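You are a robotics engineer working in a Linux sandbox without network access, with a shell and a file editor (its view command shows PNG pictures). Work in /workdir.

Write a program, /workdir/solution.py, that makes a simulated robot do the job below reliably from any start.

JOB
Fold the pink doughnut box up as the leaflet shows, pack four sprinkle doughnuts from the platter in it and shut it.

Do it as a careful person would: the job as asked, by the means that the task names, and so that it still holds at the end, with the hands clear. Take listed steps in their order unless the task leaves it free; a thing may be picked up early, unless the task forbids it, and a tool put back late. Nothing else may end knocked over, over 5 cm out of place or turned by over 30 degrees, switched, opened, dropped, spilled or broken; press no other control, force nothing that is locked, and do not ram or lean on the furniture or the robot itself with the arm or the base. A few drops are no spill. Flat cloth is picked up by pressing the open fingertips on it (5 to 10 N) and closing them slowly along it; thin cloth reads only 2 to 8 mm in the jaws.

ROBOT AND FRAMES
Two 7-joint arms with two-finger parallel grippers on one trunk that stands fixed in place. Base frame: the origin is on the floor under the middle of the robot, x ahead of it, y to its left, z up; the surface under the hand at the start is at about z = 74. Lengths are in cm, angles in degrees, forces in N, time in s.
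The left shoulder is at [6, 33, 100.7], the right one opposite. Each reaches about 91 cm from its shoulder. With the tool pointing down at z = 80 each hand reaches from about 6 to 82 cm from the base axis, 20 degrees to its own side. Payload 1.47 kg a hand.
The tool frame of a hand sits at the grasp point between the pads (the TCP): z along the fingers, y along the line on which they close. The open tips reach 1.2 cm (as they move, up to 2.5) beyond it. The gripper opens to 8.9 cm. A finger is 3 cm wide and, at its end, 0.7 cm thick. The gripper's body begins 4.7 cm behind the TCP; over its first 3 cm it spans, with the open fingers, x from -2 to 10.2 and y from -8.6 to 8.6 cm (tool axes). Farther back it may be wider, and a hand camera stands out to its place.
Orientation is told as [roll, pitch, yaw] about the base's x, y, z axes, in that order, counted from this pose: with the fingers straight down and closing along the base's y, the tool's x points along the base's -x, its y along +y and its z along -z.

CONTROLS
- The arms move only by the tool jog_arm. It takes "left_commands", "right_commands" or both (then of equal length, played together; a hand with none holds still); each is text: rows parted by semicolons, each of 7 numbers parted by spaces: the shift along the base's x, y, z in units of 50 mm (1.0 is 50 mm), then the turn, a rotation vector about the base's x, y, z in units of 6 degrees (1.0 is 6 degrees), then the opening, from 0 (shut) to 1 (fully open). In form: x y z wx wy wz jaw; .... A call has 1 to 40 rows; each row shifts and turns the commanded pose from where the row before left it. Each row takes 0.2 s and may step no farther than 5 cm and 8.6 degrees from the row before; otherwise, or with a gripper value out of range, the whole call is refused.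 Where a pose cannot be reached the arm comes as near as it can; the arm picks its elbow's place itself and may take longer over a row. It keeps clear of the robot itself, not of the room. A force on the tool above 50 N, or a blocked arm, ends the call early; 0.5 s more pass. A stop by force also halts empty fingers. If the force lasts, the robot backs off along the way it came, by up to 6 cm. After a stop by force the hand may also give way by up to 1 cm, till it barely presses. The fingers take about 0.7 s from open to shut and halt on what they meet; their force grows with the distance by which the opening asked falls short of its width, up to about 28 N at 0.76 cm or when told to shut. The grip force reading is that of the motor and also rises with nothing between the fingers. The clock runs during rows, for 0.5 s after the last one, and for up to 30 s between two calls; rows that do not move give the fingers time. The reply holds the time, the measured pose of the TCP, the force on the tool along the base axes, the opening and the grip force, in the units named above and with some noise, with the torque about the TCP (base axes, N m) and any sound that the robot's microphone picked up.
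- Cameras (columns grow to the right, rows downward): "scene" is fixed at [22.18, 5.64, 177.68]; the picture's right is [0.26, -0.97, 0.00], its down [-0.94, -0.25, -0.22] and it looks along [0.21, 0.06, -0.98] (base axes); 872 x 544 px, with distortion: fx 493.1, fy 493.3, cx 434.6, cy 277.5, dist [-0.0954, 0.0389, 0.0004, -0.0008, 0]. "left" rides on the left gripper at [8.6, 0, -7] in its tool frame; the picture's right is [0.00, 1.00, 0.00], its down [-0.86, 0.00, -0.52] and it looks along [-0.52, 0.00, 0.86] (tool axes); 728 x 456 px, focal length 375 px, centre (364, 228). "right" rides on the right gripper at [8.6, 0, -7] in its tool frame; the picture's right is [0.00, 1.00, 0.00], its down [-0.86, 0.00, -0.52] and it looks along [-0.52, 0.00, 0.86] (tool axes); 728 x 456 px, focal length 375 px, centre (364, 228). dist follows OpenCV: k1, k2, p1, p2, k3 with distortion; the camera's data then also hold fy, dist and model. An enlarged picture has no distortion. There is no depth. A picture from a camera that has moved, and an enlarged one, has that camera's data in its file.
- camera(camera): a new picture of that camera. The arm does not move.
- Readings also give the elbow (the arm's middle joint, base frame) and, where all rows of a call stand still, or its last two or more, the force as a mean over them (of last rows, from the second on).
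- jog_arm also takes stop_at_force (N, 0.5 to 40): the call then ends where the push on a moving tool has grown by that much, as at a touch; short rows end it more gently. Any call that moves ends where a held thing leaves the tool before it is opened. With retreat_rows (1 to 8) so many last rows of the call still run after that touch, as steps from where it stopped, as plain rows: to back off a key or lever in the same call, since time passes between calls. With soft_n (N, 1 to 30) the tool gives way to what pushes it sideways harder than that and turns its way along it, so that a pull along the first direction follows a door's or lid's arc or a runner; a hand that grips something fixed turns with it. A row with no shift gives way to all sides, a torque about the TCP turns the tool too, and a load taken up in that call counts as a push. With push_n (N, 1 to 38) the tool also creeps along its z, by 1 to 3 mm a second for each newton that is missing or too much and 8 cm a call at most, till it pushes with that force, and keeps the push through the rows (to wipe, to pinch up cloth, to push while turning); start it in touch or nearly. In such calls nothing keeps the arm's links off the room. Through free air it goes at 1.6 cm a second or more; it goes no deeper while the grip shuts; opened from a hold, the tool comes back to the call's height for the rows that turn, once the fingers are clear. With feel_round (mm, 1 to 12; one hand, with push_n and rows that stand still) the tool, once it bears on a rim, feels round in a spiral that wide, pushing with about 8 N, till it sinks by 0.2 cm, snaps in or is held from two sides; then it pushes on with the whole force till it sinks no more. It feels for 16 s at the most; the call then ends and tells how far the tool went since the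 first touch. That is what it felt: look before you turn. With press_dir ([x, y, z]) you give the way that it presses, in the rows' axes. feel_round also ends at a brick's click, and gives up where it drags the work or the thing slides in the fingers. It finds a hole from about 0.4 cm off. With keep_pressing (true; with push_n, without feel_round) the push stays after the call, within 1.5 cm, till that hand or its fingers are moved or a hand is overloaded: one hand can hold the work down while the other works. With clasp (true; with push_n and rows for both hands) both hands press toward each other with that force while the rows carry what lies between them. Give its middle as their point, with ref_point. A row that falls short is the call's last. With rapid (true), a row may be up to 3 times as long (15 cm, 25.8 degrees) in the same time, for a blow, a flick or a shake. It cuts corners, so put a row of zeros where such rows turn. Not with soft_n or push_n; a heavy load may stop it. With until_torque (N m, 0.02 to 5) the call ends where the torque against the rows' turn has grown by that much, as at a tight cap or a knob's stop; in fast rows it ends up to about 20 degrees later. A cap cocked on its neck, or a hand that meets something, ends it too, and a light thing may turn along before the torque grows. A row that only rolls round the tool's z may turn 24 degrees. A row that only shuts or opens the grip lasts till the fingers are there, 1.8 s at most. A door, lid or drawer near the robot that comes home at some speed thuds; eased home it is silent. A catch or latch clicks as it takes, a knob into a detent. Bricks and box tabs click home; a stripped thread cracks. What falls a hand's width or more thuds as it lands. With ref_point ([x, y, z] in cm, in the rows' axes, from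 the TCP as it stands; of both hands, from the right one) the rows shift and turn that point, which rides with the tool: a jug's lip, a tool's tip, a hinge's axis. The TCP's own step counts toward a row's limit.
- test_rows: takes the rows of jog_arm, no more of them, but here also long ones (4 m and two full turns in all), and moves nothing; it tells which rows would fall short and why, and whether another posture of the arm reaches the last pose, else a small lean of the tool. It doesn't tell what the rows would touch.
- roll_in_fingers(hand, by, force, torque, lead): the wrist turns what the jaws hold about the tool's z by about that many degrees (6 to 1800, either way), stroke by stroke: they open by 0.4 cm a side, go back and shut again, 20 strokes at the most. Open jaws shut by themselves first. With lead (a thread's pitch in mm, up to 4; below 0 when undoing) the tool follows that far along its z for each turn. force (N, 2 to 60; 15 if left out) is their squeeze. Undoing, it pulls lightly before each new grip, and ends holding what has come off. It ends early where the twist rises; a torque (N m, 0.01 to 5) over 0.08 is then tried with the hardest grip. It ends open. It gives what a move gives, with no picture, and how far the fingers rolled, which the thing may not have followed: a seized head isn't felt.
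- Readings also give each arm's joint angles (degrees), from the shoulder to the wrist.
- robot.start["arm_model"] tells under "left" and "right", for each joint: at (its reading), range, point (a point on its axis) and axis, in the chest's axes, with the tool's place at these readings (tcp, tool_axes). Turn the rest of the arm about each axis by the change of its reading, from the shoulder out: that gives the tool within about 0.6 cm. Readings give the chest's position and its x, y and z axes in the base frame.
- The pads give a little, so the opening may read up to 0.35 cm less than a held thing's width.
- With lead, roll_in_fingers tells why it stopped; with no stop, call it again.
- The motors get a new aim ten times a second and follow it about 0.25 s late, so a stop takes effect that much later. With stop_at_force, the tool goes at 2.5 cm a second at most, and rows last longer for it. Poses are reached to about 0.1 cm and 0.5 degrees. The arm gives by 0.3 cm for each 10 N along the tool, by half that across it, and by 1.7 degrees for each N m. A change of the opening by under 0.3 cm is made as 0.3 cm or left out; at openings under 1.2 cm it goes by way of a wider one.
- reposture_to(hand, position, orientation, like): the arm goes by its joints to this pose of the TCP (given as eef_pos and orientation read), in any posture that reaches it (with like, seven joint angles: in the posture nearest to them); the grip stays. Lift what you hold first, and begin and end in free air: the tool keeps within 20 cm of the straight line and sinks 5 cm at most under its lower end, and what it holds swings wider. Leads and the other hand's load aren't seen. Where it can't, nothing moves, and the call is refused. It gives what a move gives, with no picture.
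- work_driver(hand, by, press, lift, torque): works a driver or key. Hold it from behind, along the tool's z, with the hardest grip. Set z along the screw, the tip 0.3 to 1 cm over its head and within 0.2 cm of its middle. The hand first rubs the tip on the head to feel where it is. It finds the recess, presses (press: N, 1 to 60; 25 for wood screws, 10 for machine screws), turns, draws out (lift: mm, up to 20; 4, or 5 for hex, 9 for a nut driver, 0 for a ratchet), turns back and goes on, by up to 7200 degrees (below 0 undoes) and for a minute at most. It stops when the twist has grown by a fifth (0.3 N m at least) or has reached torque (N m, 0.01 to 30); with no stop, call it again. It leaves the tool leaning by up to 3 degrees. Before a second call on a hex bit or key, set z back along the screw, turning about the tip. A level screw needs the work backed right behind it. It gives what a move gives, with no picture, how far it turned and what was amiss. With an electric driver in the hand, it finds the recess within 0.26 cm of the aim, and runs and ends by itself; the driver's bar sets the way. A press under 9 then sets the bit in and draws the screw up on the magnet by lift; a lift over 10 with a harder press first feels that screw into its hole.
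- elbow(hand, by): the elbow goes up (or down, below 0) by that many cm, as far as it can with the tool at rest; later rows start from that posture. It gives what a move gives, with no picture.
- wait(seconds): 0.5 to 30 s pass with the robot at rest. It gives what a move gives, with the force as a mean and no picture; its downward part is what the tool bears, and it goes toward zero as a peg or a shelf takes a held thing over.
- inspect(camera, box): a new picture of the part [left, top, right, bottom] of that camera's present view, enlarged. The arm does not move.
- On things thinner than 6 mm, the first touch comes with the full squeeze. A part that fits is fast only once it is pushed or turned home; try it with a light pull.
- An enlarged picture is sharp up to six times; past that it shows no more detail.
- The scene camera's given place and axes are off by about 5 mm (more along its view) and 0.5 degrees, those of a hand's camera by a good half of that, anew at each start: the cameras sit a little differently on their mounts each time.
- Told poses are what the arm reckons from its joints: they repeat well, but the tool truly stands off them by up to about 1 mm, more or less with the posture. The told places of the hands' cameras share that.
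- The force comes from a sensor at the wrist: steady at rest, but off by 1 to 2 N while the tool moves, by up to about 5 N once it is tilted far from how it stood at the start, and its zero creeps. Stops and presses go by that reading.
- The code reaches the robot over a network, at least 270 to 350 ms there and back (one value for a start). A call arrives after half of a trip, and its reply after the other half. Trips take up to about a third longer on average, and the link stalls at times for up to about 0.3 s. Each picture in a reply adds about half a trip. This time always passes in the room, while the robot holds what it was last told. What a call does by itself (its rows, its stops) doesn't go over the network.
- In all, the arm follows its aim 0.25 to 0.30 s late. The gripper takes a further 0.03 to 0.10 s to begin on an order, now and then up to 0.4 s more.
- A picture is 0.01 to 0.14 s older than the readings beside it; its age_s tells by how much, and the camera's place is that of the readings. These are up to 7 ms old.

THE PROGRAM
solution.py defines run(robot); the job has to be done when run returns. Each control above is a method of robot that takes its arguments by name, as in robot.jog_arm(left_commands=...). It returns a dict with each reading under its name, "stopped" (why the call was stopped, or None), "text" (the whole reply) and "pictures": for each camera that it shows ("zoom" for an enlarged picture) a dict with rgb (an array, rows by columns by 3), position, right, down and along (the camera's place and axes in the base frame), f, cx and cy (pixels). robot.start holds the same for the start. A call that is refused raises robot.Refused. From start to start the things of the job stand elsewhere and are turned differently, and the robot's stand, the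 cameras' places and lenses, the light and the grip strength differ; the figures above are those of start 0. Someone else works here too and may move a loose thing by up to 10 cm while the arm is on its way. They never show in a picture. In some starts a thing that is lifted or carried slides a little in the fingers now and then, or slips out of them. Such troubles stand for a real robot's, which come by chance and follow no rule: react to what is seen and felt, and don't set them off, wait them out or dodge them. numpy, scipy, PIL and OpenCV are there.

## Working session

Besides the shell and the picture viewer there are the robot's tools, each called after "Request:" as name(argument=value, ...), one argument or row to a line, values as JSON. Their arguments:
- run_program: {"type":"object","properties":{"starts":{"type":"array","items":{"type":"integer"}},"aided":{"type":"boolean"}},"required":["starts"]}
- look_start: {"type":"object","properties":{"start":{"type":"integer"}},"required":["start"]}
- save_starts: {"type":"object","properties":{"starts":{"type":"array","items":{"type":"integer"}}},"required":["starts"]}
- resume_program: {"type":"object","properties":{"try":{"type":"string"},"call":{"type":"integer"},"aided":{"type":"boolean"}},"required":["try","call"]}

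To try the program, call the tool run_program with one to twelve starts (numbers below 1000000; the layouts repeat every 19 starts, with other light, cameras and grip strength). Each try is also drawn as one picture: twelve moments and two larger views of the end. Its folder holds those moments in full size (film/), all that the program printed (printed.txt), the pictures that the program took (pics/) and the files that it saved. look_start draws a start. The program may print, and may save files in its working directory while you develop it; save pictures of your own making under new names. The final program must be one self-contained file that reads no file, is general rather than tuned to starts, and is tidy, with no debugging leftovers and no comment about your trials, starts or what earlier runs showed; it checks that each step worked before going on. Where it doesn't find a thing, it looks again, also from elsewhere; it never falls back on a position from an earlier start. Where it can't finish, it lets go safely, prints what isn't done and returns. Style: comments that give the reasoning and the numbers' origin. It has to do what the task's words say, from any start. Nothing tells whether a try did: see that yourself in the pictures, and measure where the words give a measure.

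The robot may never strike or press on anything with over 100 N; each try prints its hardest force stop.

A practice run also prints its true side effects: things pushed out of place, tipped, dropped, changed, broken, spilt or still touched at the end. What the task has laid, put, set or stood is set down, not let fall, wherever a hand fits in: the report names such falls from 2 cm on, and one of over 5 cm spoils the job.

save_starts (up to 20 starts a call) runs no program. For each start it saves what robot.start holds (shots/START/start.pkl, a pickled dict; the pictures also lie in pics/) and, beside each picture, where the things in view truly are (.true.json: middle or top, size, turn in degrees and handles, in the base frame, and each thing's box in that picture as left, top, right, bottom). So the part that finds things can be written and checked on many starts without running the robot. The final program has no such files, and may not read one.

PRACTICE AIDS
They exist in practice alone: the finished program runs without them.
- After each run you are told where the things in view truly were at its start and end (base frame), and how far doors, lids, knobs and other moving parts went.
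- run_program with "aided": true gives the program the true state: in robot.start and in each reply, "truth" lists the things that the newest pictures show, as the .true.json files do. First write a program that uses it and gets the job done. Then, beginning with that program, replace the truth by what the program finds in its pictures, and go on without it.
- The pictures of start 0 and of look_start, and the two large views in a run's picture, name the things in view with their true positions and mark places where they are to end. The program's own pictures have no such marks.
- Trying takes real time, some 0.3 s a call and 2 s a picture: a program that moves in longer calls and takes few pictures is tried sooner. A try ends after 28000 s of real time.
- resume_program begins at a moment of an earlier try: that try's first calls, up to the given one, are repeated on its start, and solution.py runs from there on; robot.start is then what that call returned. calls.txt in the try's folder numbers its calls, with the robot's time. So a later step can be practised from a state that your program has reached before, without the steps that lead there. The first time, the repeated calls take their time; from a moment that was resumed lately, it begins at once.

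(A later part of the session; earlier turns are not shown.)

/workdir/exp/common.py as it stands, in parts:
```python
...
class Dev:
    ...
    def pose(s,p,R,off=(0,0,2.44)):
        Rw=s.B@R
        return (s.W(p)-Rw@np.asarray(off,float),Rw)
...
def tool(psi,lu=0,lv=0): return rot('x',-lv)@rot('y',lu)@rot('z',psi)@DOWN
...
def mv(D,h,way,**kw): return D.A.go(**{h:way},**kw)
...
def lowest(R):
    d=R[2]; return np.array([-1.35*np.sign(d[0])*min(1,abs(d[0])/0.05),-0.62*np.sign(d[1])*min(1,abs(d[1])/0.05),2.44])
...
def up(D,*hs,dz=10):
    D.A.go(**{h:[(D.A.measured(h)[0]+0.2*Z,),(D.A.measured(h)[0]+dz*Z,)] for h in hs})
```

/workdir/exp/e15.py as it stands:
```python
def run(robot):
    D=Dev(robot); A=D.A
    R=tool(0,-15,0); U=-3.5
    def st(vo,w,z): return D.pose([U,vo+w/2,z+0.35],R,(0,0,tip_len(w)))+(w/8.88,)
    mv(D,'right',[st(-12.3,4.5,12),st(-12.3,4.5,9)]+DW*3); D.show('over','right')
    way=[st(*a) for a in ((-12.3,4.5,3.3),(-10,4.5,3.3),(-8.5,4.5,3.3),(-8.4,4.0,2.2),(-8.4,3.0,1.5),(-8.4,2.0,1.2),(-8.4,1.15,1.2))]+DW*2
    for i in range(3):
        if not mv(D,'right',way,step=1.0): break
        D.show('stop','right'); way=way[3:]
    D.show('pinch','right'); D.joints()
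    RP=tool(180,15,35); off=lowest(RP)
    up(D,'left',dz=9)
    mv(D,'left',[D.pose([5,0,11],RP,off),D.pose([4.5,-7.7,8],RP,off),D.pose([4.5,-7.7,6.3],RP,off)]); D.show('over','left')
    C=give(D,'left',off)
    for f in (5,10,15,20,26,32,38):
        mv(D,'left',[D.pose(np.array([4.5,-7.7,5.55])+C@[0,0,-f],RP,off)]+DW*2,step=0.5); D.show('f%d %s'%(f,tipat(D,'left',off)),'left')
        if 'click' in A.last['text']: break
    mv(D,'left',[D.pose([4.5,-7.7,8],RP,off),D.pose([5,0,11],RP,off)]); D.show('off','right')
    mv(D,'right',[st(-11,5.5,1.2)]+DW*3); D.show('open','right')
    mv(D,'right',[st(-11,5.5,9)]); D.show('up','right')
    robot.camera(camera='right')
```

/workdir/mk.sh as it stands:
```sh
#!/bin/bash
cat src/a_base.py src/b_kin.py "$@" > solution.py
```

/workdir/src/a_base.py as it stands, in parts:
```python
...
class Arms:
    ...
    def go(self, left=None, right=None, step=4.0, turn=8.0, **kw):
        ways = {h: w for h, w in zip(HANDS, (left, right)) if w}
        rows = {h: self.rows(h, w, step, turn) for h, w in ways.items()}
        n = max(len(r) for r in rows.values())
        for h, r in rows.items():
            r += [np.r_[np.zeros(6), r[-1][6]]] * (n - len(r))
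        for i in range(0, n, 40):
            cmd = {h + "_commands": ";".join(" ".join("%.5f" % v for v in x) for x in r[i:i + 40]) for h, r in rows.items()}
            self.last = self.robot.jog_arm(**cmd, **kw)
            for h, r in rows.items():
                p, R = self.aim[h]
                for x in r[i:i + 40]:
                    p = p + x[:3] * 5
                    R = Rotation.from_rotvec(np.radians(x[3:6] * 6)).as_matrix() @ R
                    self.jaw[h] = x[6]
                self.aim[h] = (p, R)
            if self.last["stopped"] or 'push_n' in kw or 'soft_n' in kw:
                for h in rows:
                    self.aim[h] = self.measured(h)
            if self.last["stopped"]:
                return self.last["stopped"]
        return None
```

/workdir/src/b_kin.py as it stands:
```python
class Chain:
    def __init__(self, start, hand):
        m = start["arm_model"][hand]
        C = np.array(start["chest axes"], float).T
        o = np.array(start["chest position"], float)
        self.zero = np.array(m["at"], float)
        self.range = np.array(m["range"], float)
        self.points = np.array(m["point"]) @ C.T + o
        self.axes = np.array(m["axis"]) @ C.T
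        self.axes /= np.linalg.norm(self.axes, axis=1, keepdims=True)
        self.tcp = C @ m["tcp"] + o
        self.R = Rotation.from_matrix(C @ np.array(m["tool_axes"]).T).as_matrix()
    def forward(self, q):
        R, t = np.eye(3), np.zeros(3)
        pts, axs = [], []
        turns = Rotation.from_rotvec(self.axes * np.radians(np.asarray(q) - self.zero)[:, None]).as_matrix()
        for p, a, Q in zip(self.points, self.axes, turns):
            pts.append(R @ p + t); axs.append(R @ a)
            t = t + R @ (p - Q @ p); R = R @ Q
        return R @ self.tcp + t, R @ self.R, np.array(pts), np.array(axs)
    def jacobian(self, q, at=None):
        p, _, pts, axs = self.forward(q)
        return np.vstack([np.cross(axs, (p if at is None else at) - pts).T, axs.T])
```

Request:
resume_program(
  try="029_start3",
  call=89,
  aided=true,
)

```text
start 3: the program ran to its end; ended at 227 s after 15 calls; force stops 1, the hardest at 53 N; side effects: none; picture: runs/032_start3/film.png
truly, at the start (base frame, cm): pink doughnut box middle [44.5, 15.9, 74.1], turned 9.0 degrees; sprinkle doughnut middle [40.2, -16.9, 75.7], turned -81.0 degrees; pink doughnut box inside top [44.5, 16.1, 74.3], turned 9.0 degrees; sprinkle doughnut middle [50.7, -20.0, 75.7], turned -11.0 degrees; sprinkle doughnut middle [43.9, -23.6, 75.7], turned 59.0 degrees; sprinkle doughnut middle [47.1, -13.1, 75.7], turned -151.0 degrees; pink doughnut box front wall middle [46.2, 5.3, 74.1], turned to -0.0 degrees (shut 90.0, open 0.0); pink doughnut box wall top middle [46.7, 2.5, 74.1], turned to -0.0 degrees (shut 90.0, open 0.0); pink doughnut box left side middle [34.5, 14.3, 74.1], turned to -0.0 degrees (shut 90.0, open 0.0); pink doughnut box right side middle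 [54.6, 17.5, 74.1], turned to -0.0 degrees (shut 90.0, open 0.0); pink doughnut box left front ear middle [36.1, 3.7, 74.1], turned to -0.0 degrees (shut 90.0, open 0.0); pink doughnut box right front ear middle [56.3, 6.9, 74.1], turned to -0.0 degrees (shut 90.0, open 0.0); pink doughnut box inner wall middle [47.1, -0.3, 74.1], turned to 0.0 degrees (shut 90.0, open 0.0); platter middle [45.5, -18.4, 74.9], turned -151.0 degrees; pink doughnut box back wall middle [42.9, 26.5, 74.1], turned to -0.0 degrees (shut 90.0, open 0.0); pink doughnut box left back ear middle [32.8, 24.9, 74.1], turned to 0.0 degrees (shut 90.0, open 0.0)
truly, at the end (base frame, cm): pink doughnut box middle [43.8, 16.0, 74.2], turned 9.0 degrees; sprinkle doughnut middle [40.2, -16.9, 75.7], turned -81.0 degrees; pink doughnut box inside top [43.8, 16.1, 74.3], turned 9.0 degrees; sprinkle doughnut middle [50.7, -20.0, 75.7], turned -11.0 degrees; sprinkle doughnut middle [43.9, -23.6, 75.7], turned 59.0 degrees; sprinkle doughnut middle [47.1, -13.1, 75.7], turned -151.0 degrees; pink doughnut box right side middle [51.4, 17.1, 76.7], turned to 88.9 degrees (shut 90.0, open 0.0); pink doughnut box right back ear middle [47.4, 25.0, 76.8], turned to 77.4 degrees (shut 90.0, open 0.0); pink doughnut box inner wall middle [45.2, 6.7, 79.7], turned to 66.9 degrees (shut 90.0, open 0.0); pink doughnut box right front ear middle [49.8, 8.7, 76.8], turned to 86.0 degrees (shut 90.0, open 0.0); pink doughnut box left back ear middle [37.8, 23.5, 76.7], turned to 79.2 degrees (shut 90.0, open 0.0); pink doughnut box wall top middle [45.6, 4.5, 78.3], turned to 38.5 degrees (shut 90.0, open 0.0); pink doughnut box left side middle [36.3, 14.8, 76.7], turned to 90.5 degrees (shut 90.0, open 0.0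); pink doughnut box front wall middle [45.3, 6.2, 76.1], turned to 47.7 degrees (shut 90.0, open 0.0); pink doughnut box left front ear middle [40.4, 7.4, 76.7], turned to 87.5 degrees (shut 90.0, open 0.0); pink doughnut box back wall middle [42.2, 26.6, 74.2], turned to -0.0 degrees (shut 90.0, open 0.0)
truly, parts that move: pink doughnut box front wall turns from 90 (shut) to 0 (open) degrees: -0 at the start, -0 to 51.5 on the way, 47.7 at the end; pink doughnut box wall top turns from 90 (shut) to 0 (open) degrees: -0 at the start, -0 to 43.1 on the way, 38.5 at the end; pink doughnut box left side turns from 90 (shut) to 0 (open) degrees: -0 at the start, -0 to 90.9 on the way, 90.5 at the end; pink doughnut box right side turns from 90 (shut) to 0 (open) degrees: -0 at the start, -0 to 90.9 on the way, 88.9 at the end; pink doughnut box left front ear turns from 90 (shut) to 0 (open) degrees: -0 at the start, -0 to 87.5 on the way, 87.5 at the end; pink doughnut box right front ear turns from 90 (shut) to 0 (open) degrees: -0 at the start, -0 to 86 on the way, 86 at the end; pink doughnut box inner wall turns from 90 (shut) to 0 (open) degrees: 0 at the start, 0 to 83.1 on the way, 66.9 at the end; pink doughnut box back wall turns from 90 (shut) to 0 (open) degrees: -0 at the start, -2.3 to -0 on the way, -0 at the end
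over r tcp[-3.1  -5.87 13.71] F[ 0.  -1.1 -0.6] w4.45 box[0.  0.  0.1] y9 t0 LBE79 RBE77 LS88 RS88 IW67 WT38 FW51 right hand out of reach, approached as far as the arm can: row 9 (row 9: the arm would meet the other arm; short by 0.2 cm and 6.0 degrees)
pinch r tcp[-3.06 -5.84 13.61] F[ 0.1 -1.2  0.9] w4.45 box[0.  0.  0.1] y9 t0  right hand out of reach, approached as far as the arm can: row 1 (row 1: the arm would meet the other arm; short by 0.8 cm and 0.0 degrees)
[18.0, 7.9, 1.2, 148.0, 39.8, 19.8, 81.0] [85.7, 20.1, -35.9, 114.4, 5.8, 40.4, -24.6]
over l tcp[ 3.16 -6.56  7.93] F[-2.7  3.3 12.8] w0.00 box[-0.3  0.1  0.3] y9 t1 IW77 WT43 FW49 BW-2 LID-0 
f5 [ 3.89 -7.61  5.22] l tcp[ 3.2  -6.58  7.79] F[-6.1  4.8 30.6] w0.00 box[-0.2  0.   0.4] y9 t2 IW82 WT39 FW49 RS89 LS89 
f10 [ 3.94 -7.63  5.08] l tcp[ 3.23 -6.6   7.65] F[-5.2  4.4 33.2] w0.00 box[-0.2  0.   0.5] y9 t2 IW83 WT40 RS91 LS91 BW-2 LID-1 
f15 [ 3.96 -7.63  5.07] l tcp[ 3.24 -6.59  7.63] F[-5.   4.1 37.1] w0.00 box[-0.2  0.   0.4] y9 t2  
f20 [ 3.97 -7.61  5.06] l tcp[ 3.24 -6.56  7.61] F[-5.8  3.8 41.5] w0.00 box[-0.2  0.   0.3] y9 t1 FW49 BW-1 
f26 [ 3.98 -7.63  5.05] l tcp[ 3.25 -6.58  7.6 ] F[-6.2  4.6 46.3] w0.00 box[-0.2  0.   0.3] y9 t1 LID-0 
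f32 [ 4.22 -7.62  5.22] l tcp[ 3.47 -6.54  7.76] F[0.1 2.  6.1] w0.00 box[0.  0.1 0.4] y9 t1 FW48 stops so far: 1, the hardest at 53 N | stopped in row 3 (left hand): the force on the tool passed its limit at 53 N (the readings are from after the stop); the commanded pose is now the measured one
f38 [ 4.27 -7.52  5.05] l tcp[ 3.55 -6.44  7.6 ] F[-2.3  3.2 31.5] w0.00 box[0.1 0.1 0.2] y9 t0  BW0 LID0 stops so far: 1, the hardest at 53 N
off r tcp[-2.99 -5.79 13.55] F[0.1 0.1 0.1] w4.45 box[-0.2  0.3  0.2] y9 t0 IW67 WT38 RS89 stops so far: 1, the hardest at 53 N
open r tcp[-2.93 -6.19 13.24] F[0.2 0.3 0.1] w5.43 box[-0.2  0.3  0.2] y9 t0  stops so far: 1, the hardest at 53 N
up r tcp[-2.96 -6.24 21.04] F[ 0.   0.  -0.4] w5.43 box[-0.2  0.3  0.2] y9 t0  stops so far: 1, the hardest at 53 N
```

```bash
cd /workdir; python - <<'EOF'
s=open('/workdir/src/a_base.py').read()
s=s.replace('''            if self.last["stopped"] or''','''            if "out of reach" in self.last["text"]:
                raise RuntimeError([l for l in self.last["text"].split("\\n") if "out of reach" in l])
            if self.last["stopped"] or''')
open('/workdir/src/a_base.py','w').write(s)
s=open('/workdir/exp/e15.py').read()
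s=s.replace("    up(D,'left',dz=9)\n","").replace("    RP=tool(180,15,35); off=lowest(RP)\n","")
s=s.replace("    R=tool(0,-15,0)","    RP=tool(180,15,35); off=lowest(RP); up(D,'left',dz=9); mv(D,'left',[D.pose([5,14,11],RP,off)])\n    R=tool(0,-15,0)")
s=s.replace("D.pose([5,0,11],RP,off),D.pose([4.5,-7.7,8]","D.pose([5,0,9],RP,off),D.pose([4.5,-7.7,8]")
open('/workdir/exp/e15.py','w').write(s)
EOF
./mk.sh exp/common.py exp/e15.py
```

```text
(no output)
```

Request:
resume_program(
  try="029_start3",
  call=89,
  aided=true,
)

```text
start 3: the program ran to its end; ended at 233 s after 16 calls; force stops 0; side effects: none; picture: runs/033_start3/film.png
truly, at the start (base frame, cm): pink doughnut box middle [44.5, 15.9, 74.1], turned 9.0 degrees; sprinkle doughnut middle [40.2, -16.9, 75.7], turned -81.0 degrees; pink doughnut box inside top [44.5, 16.1, 74.3], turned 9.0 degrees; sprinkle doughnut middle [50.7, -20.0, 75.7], turned -11.0 degrees; sprinkle doughnut middle [43.9, -23.6, 75.7], turned 59.0 degrees; sprinkle doughnut middle [47.1, -13.1, 75.7], turned -151.0 degrees; pink doughnut box front wall middle [46.2, 5.3, 74.1], turned to -0.0 degrees (shut 90.0, open 0.0); pink doughnut box wall top middle [46.7, 2.5, 74.1], turned to -0.0 degrees (shut 90.0, open 0.0); pink doughnut box left side middle [34.5, 14.3, 74.1], turned to -0.0 degrees (shut 90.0, open 0.0); pink doughnut box right side middle [54.6, 17.5, 74.1], turned to -0.0 degrees (shut 90.0, open 0.0); pink doughnut box left front ear middle [36.1, 3.7, 74.1], turned to -0.0 degrees (shut 90.0, open 0.0); pink doughnut box right front ear middle [56.3, 6.9, 74.1], turned to -0.0 degrees (shut 90.0, open 0.0); pink doughnut box inner wall middle [47.1, -0.3, 74.1], turned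 to 0.0 degrees (shut 90.0, open 0.0); platter middle [45.5, -18.4, 74.9], turned -151.0 degrees; pink doughnut box back wall middle [42.9, 26.5, 74.1], turned to -0.0 degrees (shut 90.0, open 0.0); pink doughnut box left back ear middle [32.8, 24.9, 74.1], turned to 0.0 degrees (shut 90.0, open 0.0)
truly, at the end (base frame, cm): pink doughnut box middle [42.2, 23.4, 74.2], turned 8.0 degrees; sprinkle doughnut middle [40.2, -16.9, 75.7], turned -81.0 degrees; pink doughnut box inside top [42.2, 23.6, 74.3], turned 8.0 degrees; sprinkle doughnut middle [50.7, -20.0, 75.7], turned -11.0 degrees; sprinkle doughnut middle [43.9, -23.6, 75.7], turned 59.0 degrees; sprinkle doughnut middle [47.1, -13.1, 75.7], turned -151.0 degrees; pink doughnut box inner wall middle [43.8, 11.1, 78.0], turned to 66.6 degrees (shut 90.0, open 0.0); pink doughnut box right front ear middle [48.1, 15.7, 76.7], turned to 78.4 degrees (shut 90.0, open 0.0); pink doughnut box wall top middle [44.0, 10.2, 75.5], turned to 38.3 degrees (shut 90.0, open 0.0); pink doughnut box left front ear middle [38.6, 14.4, 76.7], turned to 78.3 degrees (shut 90.0, open 0.0); pink doughnut box right side middle [49.8, 24.4, 76.7], turned to 89.2 degrees (shut 90.0, open 0.0); pink doughnut box front wall middle [43.6, 12.8, 74.7], turned to 12.7 degrees (shut 90.0, open 0.0); pink doughnut box left side middle [34.6, 22.4, 76.7], turned to 89.7 degrees (shut 90.0, open 0.0); pink doughnut box right back ear middle [45.9, 32.4, 76.8], turned to 77.3 degrees (shut 90.0, open 0.0); pink doughnut box left back ear middle [36.3, 31.0, 76.7], turned to 79.0 degrees (shut 90.0, open 0.0); pink doughnut box back wall middle [40.8, 34.0, 74.2], turned to -0.3 degrees (shut 90.0, open 0.0)
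truly, parts that move: pink doughnut box front wall turns from 90 (shut) to 0 (open) degrees: -0 at the start, -0 to 51.5 on the way, 12.7 at the end; pink doughnut box wall top turns from 90 (shut) to 0 (open) degrees: -0 at the start, -0 to 52.9 on the way, 38.3 at the end; pink doughnut box left side turns from 90 (shut) to 0 (open) degrees: -0 at the start, -0 to 90.2 on the way, 89.7 at the end; pink doughnut box right side turns from 90 (shut) to 0 (open) degrees: -0 at the start, -0 to 90.9 on the way, 89.2 at the end; pink doughnut box left front ear turns from 90 (shut) to 0 (open) degrees: -0 at the start, -0 to 78.3 on the way, 78.3 at the end; pink doughnut box right front ear turns from 90 (shut) to 0 (open) degrees: -0 at the start, -0 to 78.4 on the way, 78.4 at the end; pink doughnut box inner wall turns from 90 (shut) to 0 (open) degrees: 0 at the start, 0 to 99.1 on the way, 66.6 at the end; pink doughnut box back wall turns from 90 (shut) to 0 (open) degrees: -0 at the start, -0.5 to -0 on the way, -0.3 at the end
over r tcp[ -4.22 -10.17  11.64] F[ 0.1  0.3 -0.2] w4.45 box[-0.5  0.2  0.2] y9 t0 IW67 WT38 FW51 RBE77 LS88 LBE79 RS88 
pinch r tcp[-4.26 -7.91  4.13] F[-0.1 -1.   2.8] w1.20 box[-0.4  5.   0.2] y7 t0 IW93 WT48 BW-0 LS90 RS89 FW0 
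[3.5, 8.4, -18.1, 128.4, 35.8, 69.3, -31.3] [70.4, 24.5, -19.4, 124.4, -6.8, 21.9, -129.9]
over l tcp[ 3.11 -6.48  7.55] F[0.3 0.4 0.1] w0.00 box[-0.4  5.   0.2] y7 t0  
f5 [ 3.66 -7.36  3.84] l tcp[ 2.98 -6.36  6.43] F[0.3 0.6 0.2] w0.00 box[-0.4  5.   0.2] y7 t0  
f10 [ 3.52 -7.29  3.53] l tcp[ 2.84 -6.3   6.12] F[0.4 0.5 0.3] w0.00 box[-0.4  5.   0.2] y7 t0  
f15 [ 3.47 -7.18  3.23] l tcp[ 2.8  -6.19  5.82] F[0.4 0.3 0.1] w0.00 box[-0.4  5.   0.2] y7 t0  
f20 [ 3.28 -7.09  2.97] l tcp[ 2.6  -6.1   5.56] F[0.5 0.4 0.3] w0.00 box[-0.4  5.   0.2] y7 t0  
f26 [ 3.11 -6.97  2.66] l tcp[ 2.43 -5.98  5.25] F[0.7 0.2 0.2] w0.00 box[-0.4  5.   0.2] y7 t0 IW94 WT49 
f32 [ 3.   -6.91  2.23] l tcp[ 2.32 -5.92  4.82] F[0.5 0.4 0.8] w0.00 box[-0.4  5.1  0.2] y7 t0 IW97 WT51 
f38 [ 2.84 -6.79  1.96] l tcp[ 2.16 -5.8   4.55] F[ 0.2 -0.4  1.9] w0.00 box[-0.4  5.2  0.2] y7 t0 IW99 WT53 RS91 
off r tcp[-4.25 -7.85  4.13] F[-0.3 -1.2  2.8] w1.16 box[-0.4  5.2  0.2] y7 t0 IW96 WT52 RS89 
open r tcp[-4.11 -8.24  3.91] F[ 0.8 -0.4  3.4] w5.56 box[-0.5  7.6  0.2] y8 t0 WT50 IW95 
up r tcp[-4.22 -8.38 11.49] F[ 0.1 -0.   0. ] w5.53 box[-0.6  7.9  0.2] y8 t0 IW67 WT38 FW13 LS90
```

```bash
cd /workdir && ls && ls exp src runs && cat src/a_base.py src/b_kin.py
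```

```text
dev_util.py
exp
mk.sh
pics
runs
shots
solution.py
src
start0
v
exp:
common.py
e1.py
e10.py
e11.py
e12.py
e13.py
e14.py
e15.py
e2.py
e3.py
e4.py
e5.py
e6.py
e7.py
e8.py
e9.py

runs:
002_start2
003_start5
004_start4
005_start4
006_start3
007_start3
008_start3
009_start3
010_start3
011_start3
012_start3
013_start3
014_start3
015_start3
016_start3
017_start3
018_start3
019_start3
020_start3
021_start3
022_start3
023_start3
024_start3
025_start3
026_start3
027_start3
028_start3
029_start3
030_start3
031_start3
032_start3
033_start3

src:
a_base.py
b_kin.py
import numpy as np
import cv2
from scipy.spatial.transform import Rotation, Slerp

DOWN = np.diag([-1.0, 1.0, -1.0])
HANDS = ("left", "right")

def rot(axis, deg):
    a = np.eye(3)["xyz".index(axis)] if isinstance(axis, str) else np.asarray(axis, float)
    return Rotation.from_rotvec(a / np.linalg.norm(a) * np.radians(deg)).as_matrix()

def turn_between(Ra, Rb):
    return np.degrees(Rotation.from_matrix(Rb @ Ra.T).as_rotvec())

YAW_FROM = {"left": -35.0, "right": -305.0}

def split_turn(h, R):
    up = -R[:, 2]
    axis = np.cross([0, 0, 1.0], up)
    s = np.linalg.norm(axis)
    swing = axis / s * np.degrees(np.arctan2(s, up[2])) if s > 1e-9 else np.zeros(3)
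    Y = Rotation.from_rotvec(swing, degrees=True).as_matrix().T @ R @ DOWN
    yaw = np.degrees(np.arctan2(Y[1, 0], Y[0, 0]))
    return np.array([swing[0], swing[1], (yaw - YAW_FROM[h]) % 360 + YAW_FROM[h]])

def join_turn(a):
    return Rotation.from_rotvec([a[0], a[1], 0], degrees=True).as_matrix() @ rot("z", a[2]) @ DOWN

class Arms:
    def __init__(self, robot):
        self.robot = robot
        self.last = robot.start
        self.aim = {h: self.measured(h) for h in HANDS}
        self.jaw = {h: min(1.0, robot.start[h + "_gripper_width"] / 8.88) for h in HANDS}
    def measured(self, h):
        r = self.last
        return (np.array(r[h + "_eef_pos"], float),
                Rotation.from_euler("xyz", r[h + "_orientation"], degrees=True).as_matrix() @ DOWN)
    def force(self, h):
        return np.array(self.last[h + "_contact_force"], float)
    def rows(self, h, way, step, turn):
        p, R = self.aim[h]; jaw = self.jaw[h]; out = []
        for w in way:
            q = p if w[0] is None else np.asarray(w[0], float)
            Q = R if len(w) < 2 or w[1] is None else w[1]
            jaw = jaw if len(w) < 3 or w[2] is None else w[2]
            a, b = split_turn(h, R), split_turn(h, Q)
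            span = np.hypot(np.linalg.norm(b[:2] - a[:2]), b[2] - a[2]) * 1.0
            n = max(1, int(np.ceil(max(np.linalg.norm(q - p) / step, span / turn) - 1e-6)))
            while True:
                Rs = [join_turn(a + (b - a) * i / n) for i in range(n + 1)]
                rv = [turn_between(Rs[i], Rs[i + 1]) for i in range(n)]
                if max(np.linalg.norm(v) for v in rv) < 8.5: break
                n += 1
            out += [np.r_[(q - p) / n / 5, v / 6, jaw] for v in rv]
            p, R = q, Q
        return out
    def go(self, left=None, right=None, step=4.0, turn=8.0, **kw):
        ways = {h: w for h, w in zip(HANDS, (left, right)) if w}
        rows = {h: self.rows(h, w, step, turn) for h, w in ways.items()}
        n = max(len(r) for r in rows.values())
        for h, r in rows.items():
            r += [np.r_[np.zeros(6), r[-1][6]]] * (n - len(r))
        for i in range(0, n, 40):
            cmd = {h + "_commands": ";".join(" ".join("%.5f" % v for v in x) for x in r[i:i + 40]) for h, r in rows.items()}
            self.last = self.robot.jog_arm(**cmd, **kw)
            for h, r in rows.items():
                p, R = self.aim[h]
                for x in r[i:i + 40]:
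                    p = p + x[:3] * 5
                    R = Rotation.from_rotvec(np.radians(x[3:6] * 6)).as_matrix() @ R
                    self.jaw[h] = x[6]
                self.aim[h] = (p, R)
            if "out of reach" in self.last["text"]:
                raise RuntimeError([l for l in self.last["text"].split("\n") if "out of reach" in l])
            if self.last["stopped"] or 'push_n' in kw or 'soft_n' in kw:
                for h in rows:
                    self.aim[h] = self.measured(h)
            if self.last["stopped"]:
                return self.last["stopped"]
        return None
class Chain:
    def __init__(self, start, hand):
        m = start["arm_model"][hand]
        C = np.array(start["chest axes"], float).T
        o = np.array(start["chest position"], float)
        self.zero = np.array(m["at"], float)
        self.range = np.array(m["range"], float)
        self.points = np.array(m["point"]) @ C.T + o
        self.axes = np.array(m["axis"]) @ C.T
        self.axes /= np.linalg.norm(self.axes, axis=1, keepdims=True)
        self.tcp = C @ m["tcp"] + o
        self.R = Rotation.from_matrix(C @ np.array(m["tool_axes"]).T).as_matrix()
    def forward(self, q):
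        R, t = np.eye(3), np.zeros(3)
        pts, axs = [], []
        turns = Rotation.from_rotvec(self.axes * np.radians(np.asarray(q) - self.zero)[:, None]).as_matrix()
        for p, a, Q in zip(self.points, self.axes, turns):
            pts.append(R @ p + t); axs.append(R @ a)
            t = t + R @ (p - Q @ p); R = R @ Q
        return R @ self.tcp + t, R @ self.R, np.array(pts), np.array(axs)
    def jacobian(self, q, at=None):
        p, _, pts, axs = self.forward(q)
        return np.vstack([np.cross(axs, (p if at is None else at) - pts).T, axs.T])
```

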